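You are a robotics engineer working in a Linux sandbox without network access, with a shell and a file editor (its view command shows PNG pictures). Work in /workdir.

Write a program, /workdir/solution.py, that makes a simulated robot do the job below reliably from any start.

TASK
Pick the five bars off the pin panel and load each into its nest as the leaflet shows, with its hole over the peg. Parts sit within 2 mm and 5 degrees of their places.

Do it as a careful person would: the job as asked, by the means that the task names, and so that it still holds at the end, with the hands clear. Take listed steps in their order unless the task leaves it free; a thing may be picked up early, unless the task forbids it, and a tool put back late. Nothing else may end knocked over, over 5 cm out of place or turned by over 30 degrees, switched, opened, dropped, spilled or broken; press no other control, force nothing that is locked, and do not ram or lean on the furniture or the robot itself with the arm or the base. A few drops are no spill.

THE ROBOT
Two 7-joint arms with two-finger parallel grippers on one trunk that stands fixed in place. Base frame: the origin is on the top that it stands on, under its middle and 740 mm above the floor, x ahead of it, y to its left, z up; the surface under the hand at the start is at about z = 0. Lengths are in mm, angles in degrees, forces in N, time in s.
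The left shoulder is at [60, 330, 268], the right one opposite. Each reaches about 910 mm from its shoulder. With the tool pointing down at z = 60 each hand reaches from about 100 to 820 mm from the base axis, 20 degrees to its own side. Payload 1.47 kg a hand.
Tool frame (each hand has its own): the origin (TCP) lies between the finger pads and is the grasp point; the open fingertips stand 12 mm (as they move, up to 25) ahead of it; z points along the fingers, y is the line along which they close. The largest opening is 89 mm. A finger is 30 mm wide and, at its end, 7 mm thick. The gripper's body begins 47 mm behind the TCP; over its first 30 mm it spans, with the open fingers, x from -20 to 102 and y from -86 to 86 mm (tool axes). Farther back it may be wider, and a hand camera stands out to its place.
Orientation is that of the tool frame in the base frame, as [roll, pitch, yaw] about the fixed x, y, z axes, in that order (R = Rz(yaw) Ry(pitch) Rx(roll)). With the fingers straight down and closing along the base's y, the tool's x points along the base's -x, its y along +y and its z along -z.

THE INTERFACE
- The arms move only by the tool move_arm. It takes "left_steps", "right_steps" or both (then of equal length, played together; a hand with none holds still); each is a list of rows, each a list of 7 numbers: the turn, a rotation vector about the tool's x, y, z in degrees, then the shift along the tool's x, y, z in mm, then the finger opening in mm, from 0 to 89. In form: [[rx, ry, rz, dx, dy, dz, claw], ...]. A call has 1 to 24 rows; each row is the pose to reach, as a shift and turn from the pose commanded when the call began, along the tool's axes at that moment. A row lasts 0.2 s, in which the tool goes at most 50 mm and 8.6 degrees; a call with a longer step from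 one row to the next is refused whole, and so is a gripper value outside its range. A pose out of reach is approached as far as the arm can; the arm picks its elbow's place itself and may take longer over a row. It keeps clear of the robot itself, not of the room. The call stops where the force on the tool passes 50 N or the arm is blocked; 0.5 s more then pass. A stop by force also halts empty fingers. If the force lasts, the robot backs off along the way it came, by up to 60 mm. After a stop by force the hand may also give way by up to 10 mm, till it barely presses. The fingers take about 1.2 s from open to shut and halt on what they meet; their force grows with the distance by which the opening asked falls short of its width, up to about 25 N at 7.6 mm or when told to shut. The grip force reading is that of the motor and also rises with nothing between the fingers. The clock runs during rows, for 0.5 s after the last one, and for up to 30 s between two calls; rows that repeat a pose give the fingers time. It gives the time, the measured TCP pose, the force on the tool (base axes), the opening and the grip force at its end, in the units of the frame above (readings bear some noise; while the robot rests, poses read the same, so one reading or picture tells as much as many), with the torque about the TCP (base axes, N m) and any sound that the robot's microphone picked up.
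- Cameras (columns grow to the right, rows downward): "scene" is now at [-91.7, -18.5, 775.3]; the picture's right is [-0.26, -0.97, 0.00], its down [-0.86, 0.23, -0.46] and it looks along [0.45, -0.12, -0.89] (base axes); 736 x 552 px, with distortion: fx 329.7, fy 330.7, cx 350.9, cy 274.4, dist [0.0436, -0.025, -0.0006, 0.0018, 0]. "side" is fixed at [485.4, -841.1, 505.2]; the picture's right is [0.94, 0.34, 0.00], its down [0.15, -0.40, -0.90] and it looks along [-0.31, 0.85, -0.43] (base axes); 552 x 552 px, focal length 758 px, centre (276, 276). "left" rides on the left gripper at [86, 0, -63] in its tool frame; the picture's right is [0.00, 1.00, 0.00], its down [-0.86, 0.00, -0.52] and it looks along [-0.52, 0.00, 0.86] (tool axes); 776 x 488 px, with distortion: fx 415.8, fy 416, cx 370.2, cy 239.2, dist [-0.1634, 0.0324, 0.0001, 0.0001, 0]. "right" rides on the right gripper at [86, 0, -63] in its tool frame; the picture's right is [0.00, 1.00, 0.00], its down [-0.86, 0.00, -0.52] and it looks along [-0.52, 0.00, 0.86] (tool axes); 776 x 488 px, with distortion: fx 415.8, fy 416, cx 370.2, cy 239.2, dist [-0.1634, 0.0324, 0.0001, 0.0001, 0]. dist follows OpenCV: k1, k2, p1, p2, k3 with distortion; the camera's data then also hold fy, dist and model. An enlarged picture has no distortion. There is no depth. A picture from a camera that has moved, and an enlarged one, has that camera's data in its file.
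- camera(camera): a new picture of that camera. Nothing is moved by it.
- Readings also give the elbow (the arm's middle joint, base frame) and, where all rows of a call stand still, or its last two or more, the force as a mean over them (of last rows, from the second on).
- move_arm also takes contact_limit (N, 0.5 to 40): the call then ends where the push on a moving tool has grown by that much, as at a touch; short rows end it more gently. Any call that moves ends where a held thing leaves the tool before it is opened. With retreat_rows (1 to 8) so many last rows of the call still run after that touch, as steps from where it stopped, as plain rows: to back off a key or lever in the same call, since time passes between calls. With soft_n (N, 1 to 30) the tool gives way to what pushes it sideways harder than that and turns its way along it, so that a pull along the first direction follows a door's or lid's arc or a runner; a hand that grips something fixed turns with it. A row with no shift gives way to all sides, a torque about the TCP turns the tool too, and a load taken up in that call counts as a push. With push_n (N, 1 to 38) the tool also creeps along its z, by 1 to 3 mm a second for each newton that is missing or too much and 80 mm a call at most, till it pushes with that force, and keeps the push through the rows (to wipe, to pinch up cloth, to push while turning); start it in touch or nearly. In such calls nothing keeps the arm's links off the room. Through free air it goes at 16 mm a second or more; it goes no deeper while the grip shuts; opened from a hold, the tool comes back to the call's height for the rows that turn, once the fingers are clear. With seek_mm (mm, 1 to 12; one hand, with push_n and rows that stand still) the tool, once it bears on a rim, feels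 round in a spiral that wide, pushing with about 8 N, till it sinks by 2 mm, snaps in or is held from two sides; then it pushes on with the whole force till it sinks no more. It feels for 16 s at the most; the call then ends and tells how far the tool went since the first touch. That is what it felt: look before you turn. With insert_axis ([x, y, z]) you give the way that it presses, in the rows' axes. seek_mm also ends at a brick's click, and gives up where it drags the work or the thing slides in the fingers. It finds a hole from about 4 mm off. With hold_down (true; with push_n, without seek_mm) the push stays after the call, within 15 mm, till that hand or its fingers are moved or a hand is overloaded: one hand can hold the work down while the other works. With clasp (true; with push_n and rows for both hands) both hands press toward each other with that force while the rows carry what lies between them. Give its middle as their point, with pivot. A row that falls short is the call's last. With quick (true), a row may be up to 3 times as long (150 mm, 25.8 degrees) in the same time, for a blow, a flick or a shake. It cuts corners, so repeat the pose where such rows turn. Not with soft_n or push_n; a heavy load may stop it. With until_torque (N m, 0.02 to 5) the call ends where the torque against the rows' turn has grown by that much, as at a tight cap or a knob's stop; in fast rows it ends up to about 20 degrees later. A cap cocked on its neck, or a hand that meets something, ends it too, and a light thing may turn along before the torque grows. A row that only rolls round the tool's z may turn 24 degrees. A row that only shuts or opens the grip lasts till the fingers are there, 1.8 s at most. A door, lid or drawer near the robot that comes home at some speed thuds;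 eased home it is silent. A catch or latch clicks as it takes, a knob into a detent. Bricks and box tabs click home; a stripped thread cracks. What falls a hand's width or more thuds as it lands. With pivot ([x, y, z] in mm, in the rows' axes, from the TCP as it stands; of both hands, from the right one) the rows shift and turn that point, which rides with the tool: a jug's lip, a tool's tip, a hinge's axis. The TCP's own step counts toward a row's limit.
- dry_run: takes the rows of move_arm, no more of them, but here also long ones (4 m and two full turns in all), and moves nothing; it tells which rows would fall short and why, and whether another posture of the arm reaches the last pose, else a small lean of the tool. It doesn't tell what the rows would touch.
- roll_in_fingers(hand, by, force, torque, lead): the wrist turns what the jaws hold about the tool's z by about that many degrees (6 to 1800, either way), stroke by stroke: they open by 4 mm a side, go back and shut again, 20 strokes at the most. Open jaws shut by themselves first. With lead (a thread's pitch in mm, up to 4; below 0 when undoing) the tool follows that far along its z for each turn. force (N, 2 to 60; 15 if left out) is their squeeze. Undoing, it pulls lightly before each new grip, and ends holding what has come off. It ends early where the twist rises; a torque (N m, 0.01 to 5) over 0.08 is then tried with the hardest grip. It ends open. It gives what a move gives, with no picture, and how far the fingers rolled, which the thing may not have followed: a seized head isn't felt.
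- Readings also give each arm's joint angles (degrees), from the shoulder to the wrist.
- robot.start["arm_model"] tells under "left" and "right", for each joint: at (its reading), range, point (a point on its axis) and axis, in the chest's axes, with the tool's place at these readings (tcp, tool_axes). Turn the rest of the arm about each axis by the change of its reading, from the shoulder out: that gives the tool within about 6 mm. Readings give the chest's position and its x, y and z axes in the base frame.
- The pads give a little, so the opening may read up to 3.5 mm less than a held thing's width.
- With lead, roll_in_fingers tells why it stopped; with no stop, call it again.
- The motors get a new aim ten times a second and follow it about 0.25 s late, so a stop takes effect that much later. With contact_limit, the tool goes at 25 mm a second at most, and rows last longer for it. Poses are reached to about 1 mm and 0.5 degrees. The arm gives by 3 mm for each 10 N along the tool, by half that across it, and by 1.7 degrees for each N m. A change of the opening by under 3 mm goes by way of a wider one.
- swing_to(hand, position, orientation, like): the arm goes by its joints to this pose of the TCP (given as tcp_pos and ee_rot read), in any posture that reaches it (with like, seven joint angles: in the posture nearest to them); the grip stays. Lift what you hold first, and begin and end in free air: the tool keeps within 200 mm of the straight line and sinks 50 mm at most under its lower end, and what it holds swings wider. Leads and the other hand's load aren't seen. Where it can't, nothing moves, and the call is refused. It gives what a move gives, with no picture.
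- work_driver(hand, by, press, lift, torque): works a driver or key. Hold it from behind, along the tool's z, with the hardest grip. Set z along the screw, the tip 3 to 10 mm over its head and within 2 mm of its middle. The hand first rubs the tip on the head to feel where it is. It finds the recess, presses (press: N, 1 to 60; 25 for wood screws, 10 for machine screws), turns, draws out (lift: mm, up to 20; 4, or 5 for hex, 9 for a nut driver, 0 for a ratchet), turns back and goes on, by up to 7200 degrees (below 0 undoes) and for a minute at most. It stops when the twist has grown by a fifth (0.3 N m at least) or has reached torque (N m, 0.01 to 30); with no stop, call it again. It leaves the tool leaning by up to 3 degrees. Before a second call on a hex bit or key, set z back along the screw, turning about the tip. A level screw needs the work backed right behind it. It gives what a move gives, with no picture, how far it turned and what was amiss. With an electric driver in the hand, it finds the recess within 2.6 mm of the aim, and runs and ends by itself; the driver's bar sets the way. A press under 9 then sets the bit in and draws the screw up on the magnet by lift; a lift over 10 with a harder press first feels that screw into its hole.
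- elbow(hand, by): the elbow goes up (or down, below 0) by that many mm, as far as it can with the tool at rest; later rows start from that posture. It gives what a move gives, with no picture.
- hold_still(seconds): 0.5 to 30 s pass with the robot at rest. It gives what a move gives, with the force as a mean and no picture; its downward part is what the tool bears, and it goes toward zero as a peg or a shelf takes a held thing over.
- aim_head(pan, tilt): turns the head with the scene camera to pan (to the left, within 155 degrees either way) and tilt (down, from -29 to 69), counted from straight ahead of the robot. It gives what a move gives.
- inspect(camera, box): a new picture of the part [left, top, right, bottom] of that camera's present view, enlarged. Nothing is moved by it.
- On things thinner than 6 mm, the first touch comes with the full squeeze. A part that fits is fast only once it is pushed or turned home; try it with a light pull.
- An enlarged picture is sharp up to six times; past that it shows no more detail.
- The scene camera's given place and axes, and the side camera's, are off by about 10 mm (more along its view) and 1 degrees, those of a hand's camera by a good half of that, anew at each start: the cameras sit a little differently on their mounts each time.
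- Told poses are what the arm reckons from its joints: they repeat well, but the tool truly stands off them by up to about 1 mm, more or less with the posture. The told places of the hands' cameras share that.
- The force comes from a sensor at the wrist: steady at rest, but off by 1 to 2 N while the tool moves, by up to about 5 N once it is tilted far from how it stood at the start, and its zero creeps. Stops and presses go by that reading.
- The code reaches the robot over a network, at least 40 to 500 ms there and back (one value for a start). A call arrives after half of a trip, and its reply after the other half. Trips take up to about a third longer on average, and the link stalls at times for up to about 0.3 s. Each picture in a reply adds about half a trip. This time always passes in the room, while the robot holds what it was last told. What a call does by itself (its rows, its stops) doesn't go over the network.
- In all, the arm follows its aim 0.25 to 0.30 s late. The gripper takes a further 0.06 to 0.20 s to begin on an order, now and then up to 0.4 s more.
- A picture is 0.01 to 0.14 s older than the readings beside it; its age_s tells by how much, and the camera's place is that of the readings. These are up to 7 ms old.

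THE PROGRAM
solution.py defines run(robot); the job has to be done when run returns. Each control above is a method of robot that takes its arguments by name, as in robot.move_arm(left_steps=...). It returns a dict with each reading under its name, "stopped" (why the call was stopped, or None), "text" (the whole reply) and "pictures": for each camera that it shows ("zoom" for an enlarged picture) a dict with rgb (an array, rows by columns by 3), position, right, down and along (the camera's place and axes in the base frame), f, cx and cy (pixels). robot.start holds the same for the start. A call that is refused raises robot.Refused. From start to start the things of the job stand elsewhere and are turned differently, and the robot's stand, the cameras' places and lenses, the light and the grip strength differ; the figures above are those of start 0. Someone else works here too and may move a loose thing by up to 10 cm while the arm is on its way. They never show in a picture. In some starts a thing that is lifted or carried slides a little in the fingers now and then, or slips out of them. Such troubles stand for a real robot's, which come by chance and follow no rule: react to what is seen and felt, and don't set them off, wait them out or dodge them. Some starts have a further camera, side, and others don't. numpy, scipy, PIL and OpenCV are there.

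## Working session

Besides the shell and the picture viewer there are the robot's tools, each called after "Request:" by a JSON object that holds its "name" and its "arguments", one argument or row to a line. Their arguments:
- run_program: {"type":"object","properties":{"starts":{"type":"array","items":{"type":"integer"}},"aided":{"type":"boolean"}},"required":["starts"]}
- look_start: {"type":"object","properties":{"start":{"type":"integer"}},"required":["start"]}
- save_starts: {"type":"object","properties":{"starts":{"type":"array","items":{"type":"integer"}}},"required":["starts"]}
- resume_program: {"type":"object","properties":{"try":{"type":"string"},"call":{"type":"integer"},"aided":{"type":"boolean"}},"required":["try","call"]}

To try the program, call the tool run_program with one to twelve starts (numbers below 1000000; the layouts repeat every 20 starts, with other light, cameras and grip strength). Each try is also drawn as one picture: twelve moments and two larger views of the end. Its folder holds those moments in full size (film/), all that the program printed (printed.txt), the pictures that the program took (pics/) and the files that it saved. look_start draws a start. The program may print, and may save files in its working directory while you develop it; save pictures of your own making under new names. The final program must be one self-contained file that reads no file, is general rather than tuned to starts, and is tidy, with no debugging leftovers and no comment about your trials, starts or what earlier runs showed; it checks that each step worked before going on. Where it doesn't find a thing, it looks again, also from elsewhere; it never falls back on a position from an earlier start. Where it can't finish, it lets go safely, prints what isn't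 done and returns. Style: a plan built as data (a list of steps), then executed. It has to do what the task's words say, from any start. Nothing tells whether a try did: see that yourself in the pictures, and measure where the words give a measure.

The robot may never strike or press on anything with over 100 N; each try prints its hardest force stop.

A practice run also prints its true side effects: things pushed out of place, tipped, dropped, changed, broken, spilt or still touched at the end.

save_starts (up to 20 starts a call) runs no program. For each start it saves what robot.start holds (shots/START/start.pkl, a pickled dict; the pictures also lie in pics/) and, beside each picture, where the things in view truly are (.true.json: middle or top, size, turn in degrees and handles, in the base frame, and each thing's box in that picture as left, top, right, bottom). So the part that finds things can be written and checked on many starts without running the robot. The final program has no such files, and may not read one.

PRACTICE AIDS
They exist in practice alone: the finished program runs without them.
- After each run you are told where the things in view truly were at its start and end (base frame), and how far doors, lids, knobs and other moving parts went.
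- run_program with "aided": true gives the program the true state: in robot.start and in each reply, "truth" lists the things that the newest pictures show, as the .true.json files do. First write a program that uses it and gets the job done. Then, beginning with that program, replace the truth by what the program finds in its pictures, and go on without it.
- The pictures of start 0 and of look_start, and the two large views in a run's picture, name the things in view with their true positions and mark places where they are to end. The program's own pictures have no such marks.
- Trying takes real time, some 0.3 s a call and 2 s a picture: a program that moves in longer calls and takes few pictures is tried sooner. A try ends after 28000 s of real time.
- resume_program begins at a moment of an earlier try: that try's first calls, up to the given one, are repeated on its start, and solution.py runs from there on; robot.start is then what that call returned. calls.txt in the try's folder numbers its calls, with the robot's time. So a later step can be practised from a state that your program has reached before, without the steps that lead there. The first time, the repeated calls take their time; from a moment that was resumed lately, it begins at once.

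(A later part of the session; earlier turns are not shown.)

```bash
cd /workdir; ls; wc -l src/*.py; cat src/10_head.py src/20_parts.py src/30_view.py
```

```text
dev
pics
runs
shots
solution.py
src
start0
   90 src/10_head.py
   90 src/20_parts.py
  176 src/30_view.py
  276 src/40_bars.py
  171 src/50_bench.py
  143 src/60_arm.py
   48 src/65_grips.py
  445 src/70_job.py
   47 src/80_plan.py
 1486 total
"""Load the five drilled bars from the pin panel into their nests, as the leaflet shows.

The right hand does the work. Its camera is calibrated on the number discs and screws of the panel
and the fixture, and every later picture is tied to the same marks, so that a bar and its place are
always measured against each other. Lengths are in mm, angles in degrees, poses are 4 x 4 matrices.
"""
from collections import namedtuple
from contextlib import suppress
from copy import copy
from itertools import islice, product

import cv2
import numpy as np
from scipy.optimize import least_squares, linear_sum_assignment
from scipy.spatial.transform import Rotation


class Setback(Exception):
    """A step did not work out; it may be tried again."""


class OutOfReach(Setback):
    """The arm cannot follow a way."""


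class Blocked(Setback):
    """A bar cannot be taken as things lie now."""


# ---------------------------------------------------------------- geometry

def frame(xyz=(0, 0, 0), yaw=0.0, pitch=0.0, roll=0.0):
    pose = np.eye(4)
    pose[:3, :3] = Rotation.from_euler("xyz", [roll, pitch, yaw], degrees=True).as_matrix()
    pose[:3, 3] = xyz
    return pose


def small(change):
    """The pose made of a shift and a rotation vector."""
    pose = np.eye(4)
    pose[:3, :3] = Rotation.from_rotvec(change[3:], degrees=True).as_matrix()
    pose[:3, 3] = change[:3]
    return pose


def between(start, end):
    """Shift and rotation vector that lead from one pose to another, in the axes of the first."""
    step = np.linalg.inv(start) @ end
    return np.r_[step[:3, 3], Rotation.from_matrix(step[:3, :3]).as_rotvec(degrees=True)]


def put(pose, points):
    return np.asarray(points, float) @ pose[:3, :3].T + pose[:3, 3]


def local(pose, points):
    return (np.asarray(points, float) - pose[:3, 3]) @ pose[:3, :3]


def raised(pose, by):
    return frame((0, 0, by)) @ pose


def backed_off(tool, by):
    """A tool pose, moved up as steeply as the plane of its pads allows."""
    return frame(by * unit(np.array([0, 0, 1]) - tool[2, 1] * tool[:3, 1])) @ tool


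def heading(pose):
    return np.degrees(np.arctan2(pose[1, 0], pose[0, 0]))


def wrap(angle):
    return (angle + 180) % 360 - 180


def unit(vectors):
    return vectors / (np.linalg.norm(vectors, axis=-1, keepdims=True) + 1e-9)


def lattice(xs, ys, zs):
    return np.stack(np.meshgrid(xs, ys, zs, indexing="ij"), -1).reshape(-1, 3).astype(float)


def pointing_down(xyz, yaw, lean=0.0):
    """Tool pose whose camera faces along yaw; a positive lean makes it look more steeply down."""
    return frame(xyz, yaw) @ np.diag([-1.0, 1, -1, 1]) @ frame(pitch=lean)


# ---------------------------------------------------------------- the parts' shapes
# A part's frame stands on the bench: x away from the reader of its numbers, y to the reader's left.
# A bar's frame is at its middle, with x toward the hole.

BAR_HALF = np.array([35.0, 6.5, 3.0])
HOLE_X, HOLE_RADIUS, EDGE_RADIUS = 27.0, 2.65, 0.6
STATIONS = np.array([120.0, 60.0, 0.0, -60.0, -120.0])
BAR_HULL = lattice(np.linspace(-35, 35, 15), [-6.5, 6.5], [-3, 3])
PANEL_TOP, REST_TOP, NEST_FLOOR, PEG_HEIGHT = 24.0, 31.0, 46.0, 8.0
SHEET_LEAN, SHEET_HALF_WIDTH, SHEET_HEIGHT = 30.0, 210.0, 266.0
SHEET = frame(pitch=SHEET_LEAN - 90)
PLAN_Y, PLAN_DISC_X, PLAN_BAR_X = -31.5 - 34.8 * np.arange(5), 35.0, 72.0

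# A part is known by its marks, by points where it is light, and by areas that have at most a given
# share of that light. Its blocks are (x, y, half length, half width, top).
Mark = namedtuple("Mark", "pose radius kind")
Part = namedtuple("Part", "marks light dark blocks")
ROW = np.arange(-150, 151, 30)

PANEL = Part(
    marks=[Mark(frame((-55, y, PANEL_TOP)), 9.45, "disc") for y in STATIONS]
    + [Mark(frame((x, y, 24.6)), 1.6, "screw") for x in (-52, 32) for y in (-146, 146)],
    light=np.r_[lattice([-12, 12, 42], np.add.outer(STATIONS, [-15, 15, 30]).ravel(), [PANEL_TOP]),
                lattice([-55], ROW[::2], [PANEL_TOP])],
    dark=[(lattice([-95, 65], ROW, [10]), 0.7)]
    + [(lattice([-50, -25, 0, 20, 40], [170 * end, 180 * end], [15]), 0.7) for end in (-1, 1)],
    blocks=[(-10, 0, 58, 158, PANEL_TOP)] + [(x, y, 3, 13.8, 37) for x in (-26, 26) for y in STATIONS])

FIXTURE = Part(
    marks=[Mark(frame((-61.2, y, 20.1), pitch=-36), 10.4, "disc") for y in STATIONS]
    + [Mark(frame((9 * s, y + 14 * s, 32.6)), 1.6, "screw") for y in STATIONS for s in (-1, 1)]
    + [Mark(frame((x, y, 28.6)), 1.6, "screw") for x in (-36, 38) for y in (-150, 150)],
    light=lattice([-60, -50, -20, -10, 0, 10, 20, 30], ROW[::2], [27]),
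    dark=[(lattice([-6, 0, 6], np.r_[STATIONS - 14, STATIONS + 14], [32]), 0.5), (lattice([-95, 72], ROW, [10]), 0.7)]
    + [(lattice([-62, -52, 0, 50], [170 * end, 180 * end], [20]), 0.7) for end in (-1, 1)],
    blocks=[(-10, 0, 62, 158, 28)] + [(0, y, 45, 21, 32) for y in STATIONS]
    + [(x, y, 10.5, 12.5, NEST_FLOOR + PEG_HEIGHT) for x in (-30.5, 30.5) for y in STATIONS])

LEAFLET = Part(
    marks=[Mark(SHEET @ frame((x + dx * k, y + dy * k, 0)), 5.8, "disc") for k in range(5)
           for x, y, dx, dy in ((64, 171, -5.4, -32), (PLAN_DISC_X, PLAN_Y[0], 0, -34.8), (200, 171, -5.4, -32))],
    light=put(SHEET, lattice([14, 145], np.arange(-180, 181, 30), [0])),
    dark=[(put(SHEET, lattice([66, 78], np.r_[PLAN_Y - 8, PLAN_Y + 8], [0])), 0.7), (lattice([-14], ROW, [0]), 0.8)],
    blocks=[])

PARTS = {"panel": PANEL, "fixture": FIXTURE, "leaflet": LEAFLET}
LEAFLET_BERTH = 3.0
MAST_BLOCKS = [(0, 0, 50, 50, 62), (0, 0, 32, 32, 100), (-15, 0, 88, 27, 118), (-25, 0, 40, 22, 450)]

# The gripper, in the tool frame.
CAMERA = frame((86.15, 0, -63.2), yaw=90, roll=-31.12)
FINGER_HALF_WIDTH, FINGER_THIN, FINGER_THICK, FINGER_STEP = 15.5, 7.2, 14.0, 7.0
WRIST_BEHIND, WRIST_OFFSET, TIGHTEST_FOLD, EASY_TWIST = 247.0, 76.0, 144.0, 148.0
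WRIST_ROOM, WRIST_ROOM_ON_THE_WAY = 195.0, 225.0
WIDE_OPEN = 89.0


def fingertip(opening):
    """How far the fingertips stand ahead of the TCP."""
    return np.interp(opening, [0, 13, 22, 35, 50, 70, 89], [24.7, 24.7, 24.4, 23.4, 21.6, 17.6, 12.0])


def finger_boxes(opening):
    """Corners of the thin and thick part of each finger, and of its knuckle."""
    inner, tip = opening / 2, fingertip(opening)
    shapes = ((FINGER_HALF_WIDTH, 0, FINGER_THIN, tip - 45, tip),
              (10, FINGER_THIN, FINGER_THICK, tip - 45, tip - FINGER_STEP),
              (15, 2, 32, -47, tip - 32))
    return [lattice([-x, x], [side * (inner + y0), side * (inner + y1)], [z0, z1])
            for side in (-1, 1) for x, y0, y1, z0, z1 in shapes]


def finger_ends(opening):
    """Points on the faces of the fingers that lead when the hand goes down."""
    xs, tip = np.linspace(-FINGER_HALF_WIDTH, FINGER_HALF_WIDTH, 6), fingertip(opening)
    one = np.r_[lattice(xs, opening / 2 + np.array([0, FINGER_THIN]), [tip]),
                lattice(xs[[0, -1]], opening / 2 + np.array([0, FINGER_THIN]), tip - np.array([5, 10, 16])),
                lattice(np.linspace(-11, 11, 4), [opening / 2 + FINGER_THICK], [tip - FINGER_STEP])]
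    return np.r_[one, one * [1, -1, 1]]


def hand_hull(opening):
    """Points on the gripper's body, knuckles, camera and wrist."""
    return np.r_[lattice([-24, 0, 24], np.linspace(-62, 62, 7), [-47, -100]),
                 lattice([-15, 15], [-opening / 2 - 48, opening / 2 + 48], [-35]),
                 lattice([68, 86, 105], [-17, 0, 17], [-50, -95]),
                 lattice([-62], [-18, 18], [-70, -125]),
                 lattice([-50, 0, 50], [-50, 0, 50], [-150, -220, -290])]


# ---------------------------------------------------------------- pictures

class View:
    """A picture with its camera: told is the pose that the robot gives, pose the best estimate."""

    def __init__(self, picture):
        self.rgb = picture["rgb"].astype(np.float32)
        self.focal = np.array([picture["f"], picture.get("fy", picture["f"])], float)
        self.centre = np.array([picture["cx"], picture["cy"]], float) - 0.5
        self.dist = np.array(picture.get("dist", np.zeros(5)), float)
        self.size = np.array(self.rgb.shape[1::-1])
        self.told = frame(picture["position"])
        axes = np.array([picture["right"], picture["down"], picture["along"]], float).T
        self.told[:3, :3] = Rotation.from_matrix(axes).as_matrix()
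        self.pose = self.told
        self.fingers = np.zeros(self.rgb.shape[:2], np.uint8)
        self.tool, self.slack, self.sightings, self.blurred = None, np.zeros(6), [], {}

    def mask_fingers(self, mount, opening):
        self.fingers[:] = 0
        for corners in finger_boxes(opening - 2):
            cv2.fillConvexPoly(self.fingers, cv2.convexHull(np.rint(self.pixels(corners, mount)).astype(np.int32)), 1)

    def pixels(self, points, pose=None):
        p = local(self.pose if pose is None else pose, points)
        depth = np.maximum(p[..., 2], 1.0)
        x, y = np.clip(p[..., 0] / depth, -1.3, 1.3), np.clip(p[..., 1] / depth, -1.1, 1.1)
        k1, k2, p1, p2, k3 = self.dist
        r2 = x * x + y * y
        gain = 1 + r2 * (k1 + r2 * (k2 + r2 * k3))
        bent = np.stack([x * gain + 2 * p1 * x * y + p2 * (r2 + 2 * x * x),
                         y * gain + 2 * p2 * x * y + p1 * (r2 + 2 * y * y)], -1)
        return bent * self.focal + self.centre

    def at_height(self, pixels, z):
        """The points at height z that these pixels show."""
        flat = (np.asarray(pixels, float) - self.centre) / self.focal
        flat = cv2.undistortPoints(flat.reshape(-1, 1, 2), np.eye(3), self.dist).reshape(-1, 2)
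        rays = np.c_[flat, np.ones(len(flat))] @ self.pose[:3, :3].T
        return self.pose[:3, 3] + rays * ((z - self.pose[2, 3]) / np.minimum(rays[:, 2:], -1e-3))

    def shows(self, points):
        """Which points lie in the picture and are not behind a finger."""
        pixels = self.pixels(points)
        inside = np.all((pixels > 2) & (pixels < self.size - 3), axis=-1)
        column, row = np.moveaxis(np.clip(np.rint(pixels), 0, self.size - 1).astype(int), -1, 0)
        return inside & (self.fingers[row, column] == 0)

    def colours(self, points):
        """The colours at a list or a grid of points."""
        pixels = self.pixels(points).astype(np.float32)
        grid = pixels if pixels.ndim == 3 else pixels[None]
        found = cv2.remap(self.rgb, grid, None, cv2.INTER_LINEAR, borderMode=cv2.BORDER_REPLICATE)
        return found if pixels.ndim == 3 else found[0]

    def gradients(self, blur):
        """How the colours change to the right and downward, across a blur of about so many pixels."""
        blur = max(0.8, round(blur * 2.5) / 2.5)
        if blur not in self.blurred:
            image = cv2.GaussianBlur(self.rgb, (0, 0), blur) * float(np.hypot(blur, 0.7) / 1.2)
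            self.blurred[blur] = [cv2.Sobel(image, -1, *order, scale=0.125) for order in ((1, 0), (0, 1))]
        return self.blurred[blur]

    def from_tool(self, mount):
        """The same picture with the tool's frame as its world."""
        view = copy(self)
        view.pose = mount
        return view

    def scale(self, point):
        """Pixels for each mm at a point."""
        return self.focal[0] / max(np.linalg.norm(point - self.pose[:3, 3]), 1.0)


def plane(pose, half_x, half_y, step):
    """A grid of points in a pose's xy plane: rows along y, columns along x."""
    xs, ys = (np.arange(-round(h / step), round(h / step) + 1) * step for h in (half_x, half_y))
    return put(pose, np.stack(np.broadcast_arrays(xs[None], ys[:, None], 0.0), -1))


def redness(rgb):
    return (rgb[..., 0] - (rgb[..., 1] + rgb[..., 2]) / 2) / (rgb[..., 0] + 20)


def red_spots(view):
    """Pixels of the roundish red spots in a picture."""
    red = redness(cv2.GaussianBlur(view.rgb, (0, 0), 1.0))
    mask = cv2.morphologyEx((red > np.median(red) + 0.19).astype(np.uint8), cv2.MORPH_CLOSE, np.ones((3, 3)))
    spots = []
    for outline in cv2.findContours(mask, cv2.RETR_EXTERNAL, cv2.CHAIN_APPROX_NONE)[0]:
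        middle, sides, _ = cv2.minAreaRect(outline)
        if 2 <= min(sides) and max(sides) < min(3 * min(sides), 110):
            spots.append(middle)
    return np.array(spots).reshape(-1, 2)


def guess_part(view, spots, part):
    """Scored rough poses of a part: its red discs vote, and its light and dark areas judge."""
    discs = np.array([mark.pose[:3, 3] for mark in part.marks if mark.kind == "disc"])
    seen = np.array([view.at_height(spots, z) for z in discs[:, 2]])[..., :2] @ [1, 1j]
    model = discs[:, :2] @ [1, 1j]
    pairings = {}
    for yaw in np.arange(-180, 180, 2.5):
        origins = seen - model[:, None] * np.exp(1j * np.radians(yaw))
        misses = np.abs(origins.reshape(-1, 1, 1) - origins)
        hits = misses.min(2) < 8
        for k in np.flatnonzero(hits.sum(1) >= max(3, 0.45 * len(discs))):
            rows = np.flatnonzero(hits[k])
            pairings[tuple(rows), tuple(misses[k].argmin(1)[rows])] = None
    for rows, columns in pairings:
        a, b = model[list(rows)], seen[rows, columns]
        turn = np.angle(np.sum((b - b.mean()) * np.conj(a - a.mean())))
        origin = b.mean() - a.mean() * np.exp(1j * turn)
        pose = frame((origin.real, origin.imag, 0), np.degrees(turn))
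        areas = [(put(pose, points), level) for points, level in [(part.light, 0.7)] + part.dark]
        blues = [(view.colours(points)[view.shows(points), 2], level) for points, level in areas]
        if len(blues[0][0]) < 12 or sum(len(blue) > 3 for blue, _ in blues) < 3:
            continue
        white = np.percentile(blues[0][0], 70)
        light, *dark = [np.clip((blue / white - level) / 0.25 + 0.5, 0, 1).mean() for blue, level in blues if len(blue) > 3]
        likeness = light - (np.mean(dark) + max(dark)) / 2
        miss = np.abs(a * np.exp(1j * turn) + origin - b).mean()
        if likeness > 0.35:
            yield likeness + 0.5 * len(rows) / len(discs) - 0.03 * miss, pose


def find_parts(view):
    """Rough poses of the parts in a picture. Where two claim one place, the better likeness has it."""
    spots = red_spots(view)
    if len(spots) < 3:
        return {}
    guesses = [(score, name, pose) for name, part in PARTS.items() for score, pose in guess_part(view, spots, part)]
    found = {}
    for _, name, pose in sorted(guesses, key=lambda guess: -guess[0]):
        if is_new(name, pose, found):
            found[name] = pose
    return found


def is_new(name, pose, found):
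    """Whether a part is not among those found, and claims none of their discs."""
    def discs(name, pose):
        return np.array([(pose @ mark.pose)[:2, 3] for mark in PARTS[name].marks if mark.kind == "disc"])

    return name not in found and all(np.linalg.norm(discs(name, pose)[:, None] - discs(*other), axis=2).min() > 35
                                     for other in found.items())


def sight_mark(view, pose, mark, reach):
    """The pixel of a disc's or screw's middle, looked for within reach of its expected pose, or None."""
    if not view.shows(put(pose, lattice([-1, 1], [-1, 1], [0]) * mark.radius)).all():
        return None
    facing = pose[:3, 2] @ unit(view.pose[:3, 3] - pose[:3, 3])
    if facing < 0.35 or view.scale(pose[:3, 3]) * mark.radius < 1.7:
        return None
    step = mark.radius / 10
    outer = mark.radius * (1.25 if mark.kind == "disc" else 1.8)
    rgb = view.colours(plane(pose, outer + reach, outer + reach, step))
    image = redness(rgb) if mark.kind == "disc" else -rgb.mean(2)
    r = np.linalg.norm(plane(np.eye(4), outer, outer, step), axis=2)
    template = np.clip((mark.radius - r) / (2 * step), -1, 1).astype(np.float32)
    used = ((r < outer) & ((r > 0.78 * mark.radius) | (mark.kind == "screw"))).astype(np.float32)
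    match = np.nan_to_num(cv2.matchTemplate(image, template, cv2.TM_CCOEFF_NORMED, mask=used), posinf=0, neginf=0)
    row, column = np.unravel_index(match.argmax(), match.shape)
    if match[row, column] < 0.8 or not (0 < row < len(match) - 1 and 0 < column < len(match) - 1):
        return None
    offset = np.array([column + summit(*match[row, column - 1:column + 2]),
                       row + summit(*match[row - 1:row + 2, column])]) - (len(match) - 1) / 2
    return view.pixels(put(pose, np.r_[offset * step, 0]))


def summit(before, top, after):
    """Where the parabola through three neighbouring values peaks."""
    return np.clip(0.5 * (before - after) / np.minimum(before - 2 * top + after, -1e-9), -0.5, 0.5)
```

```bash
cd /workdir; cat src/40_bars.py
```

```text
# ---------------------------------------------------------------- bars in pictures

HALF_TURN = frame(yaw=180)
RESTING_HEIGHTS = BAR_HALF[2] + np.array([0, PANEL_TOP, REST_TOP, NEST_FLOOR])
# How far off the guess of a bar's pose may be: along and about its x, y and z.
LYING, FALLEN, PERCHED, TILTED = (4, 2, 3, 1, 6, 3), (4, 2, 6, 6, 12, 3), (1.5, 1, 2, 1, 3, 1), (1, 1, 1, 1, 2, 1)
SLID, HELD = (1.5, 1.2, 0.05, 0.1, 0.1, 1.2), (0.06, 0.3, 0.4, 0.5, 0.6, 0.4)
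SLIDES = np.array([(0, 0, -sunk, 0, pitch, 0) for sunk, pitch in product(np.arange(-2, 10, 0.5), range(-20, 21))])
AROUND = np.pad(lattice(np.arange(-5, 5.1, 0.25), np.arange(-3, 3.1, 0.25), [0]), ((0, 0), (0, 3)))
PLAIN_TOP = lattice(np.arange(-32.5, 21, 1.5), np.linspace(-3.6, 3.6, 4), [BAR_HALF[2]]).reshape(-1, 4, 3)
# Against the panel's grey: the logarithms of red and of blue over green, and the share of its brightness.
LOOKS = {"red": (1.05, -0.08, 0.45), "brass": (0.15, -0.65, 0.8), "blue": (-0.58, 0.65, 0.45),
         "black": (-0.03, 0.03, 0.33), "steel": (-0.04, 0.0, 1.0)}


def bar_edges():
    """Short pieces of a bar's edges and of its hole's rims: points, directions, and the faces they part."""
    (half_x, half_y, half_z), (ex, ey, ez) = BAR_HALF, np.eye(3)
    steps, pieces = np.linspace(-1, 1, 4)[:, None], []
    for up in (-1, 1):
        for side in (-1, 1):
            pieces += [((x, side * half_y, up * half_z) + 4.2 * steps * ex, ex, up * ez * 13, side * ey * 6, 1.0)
                       for x in np.linspace(-28.5, 28.5, 6)]
            pieces += [((side * half_x, y, up * half_z) + 2 * steps * ey, ey, up * ez * 13, side * ex * 6, 1.0)
                       for y in (-2.8, 2.8)]
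        for angles in np.radians(np.arange(0, 360, 22.5)).reshape(4, 4, 1):
            out, round_ = np.cos(angles) * ex + np.sin(angles) * ey, np.cos(angles) * ey - np.sin(angles) * ex
            pieces.append(((HOLE_X, 0, up * half_z) + HOLE_RADIUS * out, round_, up * ez * 13, 0 * ez, 0.7))
    return (np.array([p[0] for p in pieces]), np.array([np.broadcast_to(p[1], (4, 3)) for p in pieces]),
            np.array([p[2:4] for p in pieces]), np.array([p[4] for p in pieces]))


EDGE_POINTS, EDGE_WAYS, EDGE_FACES, EDGE_WEIGHTS = bar_edges()
IS_RIM = ~EDGE_FACES[:, 1].any(1)
IS_END, IS_SIDE = EDGE_FACES[:, 1, 0] != 0, EDGE_FACES[:, 1, 1] != 0


def strength(gradient):
    return np.log1p(np.sqrt(np.sum(gradient * gradient, axis=-1)) / 1.5)


def bar_guesses(view, middle, radius):
    """(score, pose) of the bar-like outlines whose top lies at the middle's height, within radius of it."""
    step, size = 1.3, 2 * round((radius + 45) / 1.3) + 1
    grid = plane(frame(middle), radius + 45, radius + 45, step)
    photo = cv2.GaussianBlur(view.colours(grid), (0, 0), 0.6)
    usable = view.shows(grid) & (np.linalg.norm(grid - middle, axis=2) < radius)
    best, best_yaw = np.zeros((2, size, size), np.float32)

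    def at(image, *places):
        return [np.roll(image, (-y, -x), (0, 1)) for x, y in places]

    for yaw in np.arange(0, 180, 4):
        turn = cv2.getRotationMatrix2D((size // 2, size // 2), float(yaw), 1)
        turned = cv2.warpAffine(photo, turn, (size, size))
        along, across = (cv2.Sobel(turned, -1, *order, scale=0.125) for order in ((1, 0), (0, 1)))
        sides = cv2.blur(cv2.dilate(strength(cv2.blur(across, (11, 1))), np.ones((3, 1))), (41, 1))
        ends = cv2.dilate(strength(cv2.blur(along, (1, 7))), np.ones((1, 5)))
        hole = cv2.dilate(strength(cv2.blur(turned, (3, 3)) - cv2.blur(turned, (9, 7))), np.ones((3, 3)))
        rough = cv2.blur(strength(np.abs(along) + np.abs(across)), (35, 5))
        sides, ends = at(sides, (0, -5), (0, 5)), at(ends, (-27, 0), (27, 0))
        score = (np.minimum(*sides) + 0.25 * sum(sides) + 0.3 * np.minimum(*ends) + 0.15 * sum(ends)
                 + 0.4 * np.maximum(*at(hole, (-21, 0), (21, 0))) - 2 * rough)
        score = cv2.warpAffine(score, turn, (size, size), flags=cv2.WARP_INVERSE_MAP | cv2.INTER_LINEAR) * usable
        best_yaw[score > best] = yaw
        best = np.maximum(best, score)
    peaks = np.argwhere((best == cv2.dilate(best, np.ones((9, 9)))) & (best > 1.5))
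    return [(best[r, c], frame(grid[r, c] - (0, 0, BAR_HALF[2]), best_yaw[r, c])) for r, c in peaks]


def edge_facing(view, bar):
    """From 0 to 1, how plainly each piece of edge is turned toward a view."""
    toward = unit(local(bar, view.pose[:3, 3]) - EDGE_POINTS.mean(1))
    widest = np.einsum("pfk,pk->pf", EDGE_FACES, toward).max(1) * view.scale(bar[:3, 3])
    return np.clip(widest / 2 - 0.5, 0, 1)


def edge_weights(view, bar):
    """How much each piece of edge counts in a view: nothing if it is turned away or hidden."""
    return EDGE_WEIGHTS * edge_facing(view, bar) * view.shows(put(bar, EDGE_POINTS)).all(1)


def seen_edges(view, bar):
    """Where the rounded edges appear to lie from a view's place, and which of them are the bar's outline."""
    toward = unit(local(bar, view.pose[:3, 3]) - EDGE_POINTS)
    faces = unit(EDGE_FACES)
    outward = faces.sum(1)[:, None]
    grazed = unit(np.cross(EDGE_WAYS, toward))
    grazed *= np.sign(np.sum(grazed * outward, axis=2, keepdims=True))
    outline = np.einsum("pfk,pk->pf", faces, toward[:, 1]).prod(1) < 0
    bulge = np.where(outline[:, None, None], grazed, unit(outward))
    return EDGE_POINTS + EDGE_RADIUS * (bulge - outward), outline


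def changed(bar, changes, points):
    """Where points on a bar come to lie with each change of its pose."""
    turns = Rotation.from_rotvec(changes[:, 3:], degrees=True).as_matrix()
    return put(bar, points.reshape(-1, 3) @ turns.transpose(0, 2, 1) + changes[:, None, :3])


def contrasts(view, bar, changes, points, ways, blur):
    """For each change of a bar's pose, the contrast across these short lines on it, blurred by so many mm."""
    ways = unit(view.pixels(put(bar, points + 0.1 * ways)) - view.pixels(put(bar, points)))
    pixels = view.pixels(changed(bar, changes, points)).astype(np.float32)
    right, down = (cv2.remap(image, pixels, None, cv2.INTER_CUBIC).reshape(len(changes), -1, 4, 3)
                   for image in view.gradients(blur * view.scale(bar[:3, 3])))
    return strength((down * ways[..., :1] - right * ways[..., 1:]).mean(2))


def edge_strengths(view, bar, changes, used, blur):
    return contrasts(view, bar, changes, seen_edges(view, bar)[0][used], EDGE_WAYS[used], blur)


def edge_scores(views, bar, changes, blur, rims=True):
    scores = np.zeros(len(changes))
    for view in views:
        weight = edge_weights(view, bar) * np.where(IS_RIM, rims, np.where(seen_edges(view, bar)[1], 1.2, 0.5))
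        if weight.any():
            scores += edge_strengths(view, bar, changes, weight > 0, blur) @ weight[weight > 0]
    return scores


def fit_bar(views, guess, spread, rims=True):
    """The pose that lays a bar's edges best on the pictures'. spread: how far off the guess may be."""
    random, spread = np.random.default_rng(0), np.asarray(spread, float)
    bar = guess
    scatter = np.diag(spread ** 2)
    for blur, rounds in ((1.2, 5), (0.7, 6), (0.35, 8)):
        so_far, mean = between(guess, bar), np.zeros(6)
        scatter += np.diag(np.minimum(spread, blur * np.array([0.4, 0.4, 0.6, 3, 1.3, 0.8])) ** 2)
        for _ in range(rounds):
            draws = mean + random.standard_normal((250, 6)) @ np.linalg.cholesky(scatter).T
            scores = edge_scores(views, bar, draws, blur, rims) - 0.2 * np.sum(((so_far + draws) / spread) ** 2, axis=1)
            best = draws[np.argsort(-scores)[:25]]
            scatter = 0.25 * scatter + 0.75 * (best - mean).T @ (best - mean) / len(best)
            mean = best.mean(0)
        bar = bar @ small(mean)
    return bar


def edge_sightings(view, bar, reach):
    """For points on a bar's edges: the pixel of the nearest sharp edge, the way across it, and how sure that is."""
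    points, outline = seen_edges(view, bar)
    used = ((edge_facing(view, bar) > 0.5)[:, None] & view.shows(put(bar, points))).ravel()
    points, ways, outline = points.reshape(-1, 3)[used], EDGE_WAYS.reshape(-1, 3)[used], np.repeat(outline, 4)[used]
    scale, pixels = view.scale(bar[:3, 3]), view.pixels(put(bar, points))
    along = view.pixels(put(bar, points + 0.25 * ways)) - pixels
    across = unit(along) @ [[0, 1], [-1, 0]]
    offsets = np.linspace(-1, 1, 31) * max(reach * scale, 2.5)
    grid = (pixels[:, None, None] + along[:, None, None] * np.arange(-2, 3)[:, None, None]
            + across[:, None, None] * offsets[:, None]).astype(np.float32)
    right, down = (cv2.remap(image, grid.reshape(-1, 31, 2), None, cv2.INTER_CUBIC).reshape(-1, 5, 31, 3).mean(1)
                   for image in view.gradients(0.8))
    contrast = np.linalg.norm(right * across[:, None, :1] + down * across[:, None, 1:], axis=2)
    rows, peak = np.arange(len(points)), (contrast * np.hanning(35)[2:-2])[:, 1:-1].argmax(1) + 1
    offset = offsets[peak] + (offsets[1] - offsets[0]) * summit(*(contrast[rows, peak + k] for k in (-1, 0, 1)))
    blur = np.hypot(0.3 + 1.5 / (contrast[rows, peak] + 0.1), np.where(outline, 0.01, 0.15) * scale)
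    return points, pixels + across * offset[:, None], across / blur[:, None]


def polish_bar(views, guess, spread):
    """Refine a bar's pose, from within half a mm, by measuring its edges to a fraction of a pixel."""
    views = [view for view in views if (edge_weights(view, guess) > 0.3).any()]
    change = np.zeros(6)

    def misfit(change):
        bar = guess @ small(change)
        off = np.concatenate([[]] + [np.sum((view.pixels(put(bar, points)) - pixels) * across, axis=1)
                                     for view, (points, pixels, across) in zip(views, sightings)])
        return np.r_[change / spread, np.sign(off) * np.sqrt(np.log1p(off * off))]

    for reach in (0.7, 0.45, 0.3):
        sightings = [edge_sightings(view, guess @ small(change), reach) for view in views]
        change = least_squares(misfit, change, x_scale=spread, max_nfev=20).x
    return guess @ small(change)


def best_of(views, bars, changes, blur):
    """Of all these changes to each of these poses, the outcome whose edges show best."""
    scores = np.array([edge_scores(views, bar, changes, blur) for bar in bars])
    which, change = np.unravel_index(scores.argmax(), scores.shape)
    return bars[which] @ small(changes[change])


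def settle_bar(views, guess, spread):
    """Fit a guess that may be shifted along its length, and may have the hole at either end."""
    bar = fit_bar(views, guess, spread, rims=False)
    slides = np.outer(np.arange(-20, 20.1, 0.5), np.eye(6)[0])
    return fit_bar(views, best_of(views, [bar, bar @ HALF_TURN], slides, 0.7), np.minimum(spread, (1.5, 1, 1.5, 2, 2, 1)))


def rested(views, bar):
    """A fitted bar's pose, laid exactly level if it is about level on the bench, the panel, a cradle or a nest."""
    height = min(RESTING_HEIGHTS, key=lambda height: abs(height - bar[2, 3]))
    if abs(height - bar[2, 3]) < 2.5 and abs(bar[2, 0]) < 0.07 and abs(bar[2, 1]) < 0.2:
        return track_bar(views, frame((*bar[:2, 3], height), heading(bar)))
    return polish_bar(views, bar, TILTED)


def track_bar(views, bar):
    """Fit a bar that can only have slid on what it lies on."""
    return polish_bar(views, fit_bar(views, bar, SLID), SLID)


def fit_held_bar(views, gripped, last):
    """Fit a bar between the fingers, where it can only have sunk and tipped since it was gripped.

    Its ends and hole should lie on edges, no edge should cross its top, and it most likely sits as it last did.
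    """
    moved = np.linalg.norm((SLIDES - between(gripped, last))[:, [2, 4]] / (1, 2), axis=1)
    scores = -1.5 * np.clip(moved - 0.5, 0, 1) - 0.3 * moved
    for view in views:
        weight = EDGE_WEIGHTS * edge_facing(view, gripped) * ~IS_SIDE
        scores += np.minimum(edge_strengths(view, gripped, SLIDES, weight > 0, 0.35), 2) @ weight[weight > 0]
        scores -= 2.6 * contrasts(view, gripped, SLIDES, PLAIN_TOP, np.array([0, 1, 0]), 0.4).max(1)
    return polish_bar(views, fit_bar(views, gripped @ small(SLIDES[scores.argmax()]), HELD), 1.5 * np.array(HELD))


def support(views, bar, pieces=~IS_RIM, fewest=8):
    """The share of these pieces of a bar's outline, as far as in view, at whose top or bottom a picture has an edge."""
    sharp, shown = 0.0, 0.0
    for view in views:
        used = (edge_weights(view, bar) > 0.5) & pieces
        if used.any():
            on, *beside = edge_strengths(view, bar, np.outer([0, -1.5, 1.5], [1, 1, 0, 0, 0, 0]), used, 0.5)
            found = np.zeros(len(used))
            found[used] = np.clip((on - np.mean(beside, axis=0)) / 0.5, 0, 1)
            sharp += found.reshape(2, -1).max(0).sum()
            shown += used.reshape(2, -1).any(0).sum()
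    return sharp / max(shown, fewest)


def hole_evidence(views, bar):
    """How much more the colours vary at the hole's place than at the same place at the other end."""
    ratios = []
    for view in views:
        up = np.sign(local(bar, view.pose[:3, 3])[2]) * BAR_HALF[2]
        grids = [plane(bar @ frame((x, 0, up)), 4, 4, 0.5) for x in (HOLE_X, -HOLE_X)]
        patches = [cv2.GaussianBlur(view.colours(grid), (0, 0), 1.2)[view.shows(grid)] for grid in grids]
        if min(map(len, patches)) > 150:
            hole, plain = (patch.var(0).sum() + 2 for patch in patches)
            ratios.append(0.5 * np.log(hole / plain))
    return np.mean(ratios) if ratios else 0.0


def hole_miss(views, bar):
    """How far from the hole's place the plainest ring lies, in the worst of the views that show the place."""
    misses = []
    for view in views:
        used = IS_RIM & (edge_weights(view, bar) > 0)
        if used.sum() == 4:
            quarters = edge_strengths(view, bar, AROUND, used, 0.35)
            misses.append(np.linalg.norm(AROUND[(quarters.min(1) + quarters.mean(1)).argmax()]))
    return max(misses, default=np.inf)


def is_there(views, bar):
    """Whether the pictures show a bar's sides at this pose, and enough of its ends and hole."""
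    return support(views, bar, IS_SIDE) > 0.58 and support(views, bar, ~IS_SIDE, 2) > 0.4


def colour_misfits(views, strip, white):
    """How unlike each of the bars' colours a strip of points looks. Glare pales, so the fullest view counts."""
    seen = np.array([np.median(view.colours(strip)[view.shows(strip)], axis=0) + 1
                     for view in views if view.shows(strip).mean() > 0.3]) / white
    tints = np.log(seen[:, [0, 2]] / seen[:, [1]])
    looks = np.r_[tints[np.linalg.norm(tints, axis=1).argmax()], 0.5 * np.log(seen.mean(1).min())]
    return {colour: np.linalg.norm(looks - (*tint, 0.5 * np.log(shade))) for colour, (*tint, shade) in LOOKS.items()}


def match_colours(misfits, colours):
    """Which of the seen things each of these colours is, for those that fit any."""
    table = np.array([[misfit[colour] for misfit in misfits] for colour in colours]).reshape(len(colours), -1)
    return {colours[i]: j for i, j in zip(*linear_sum_assignment(np.minimum(table, 0.6) ** 2)) if table[i, j] < 0.55}
```

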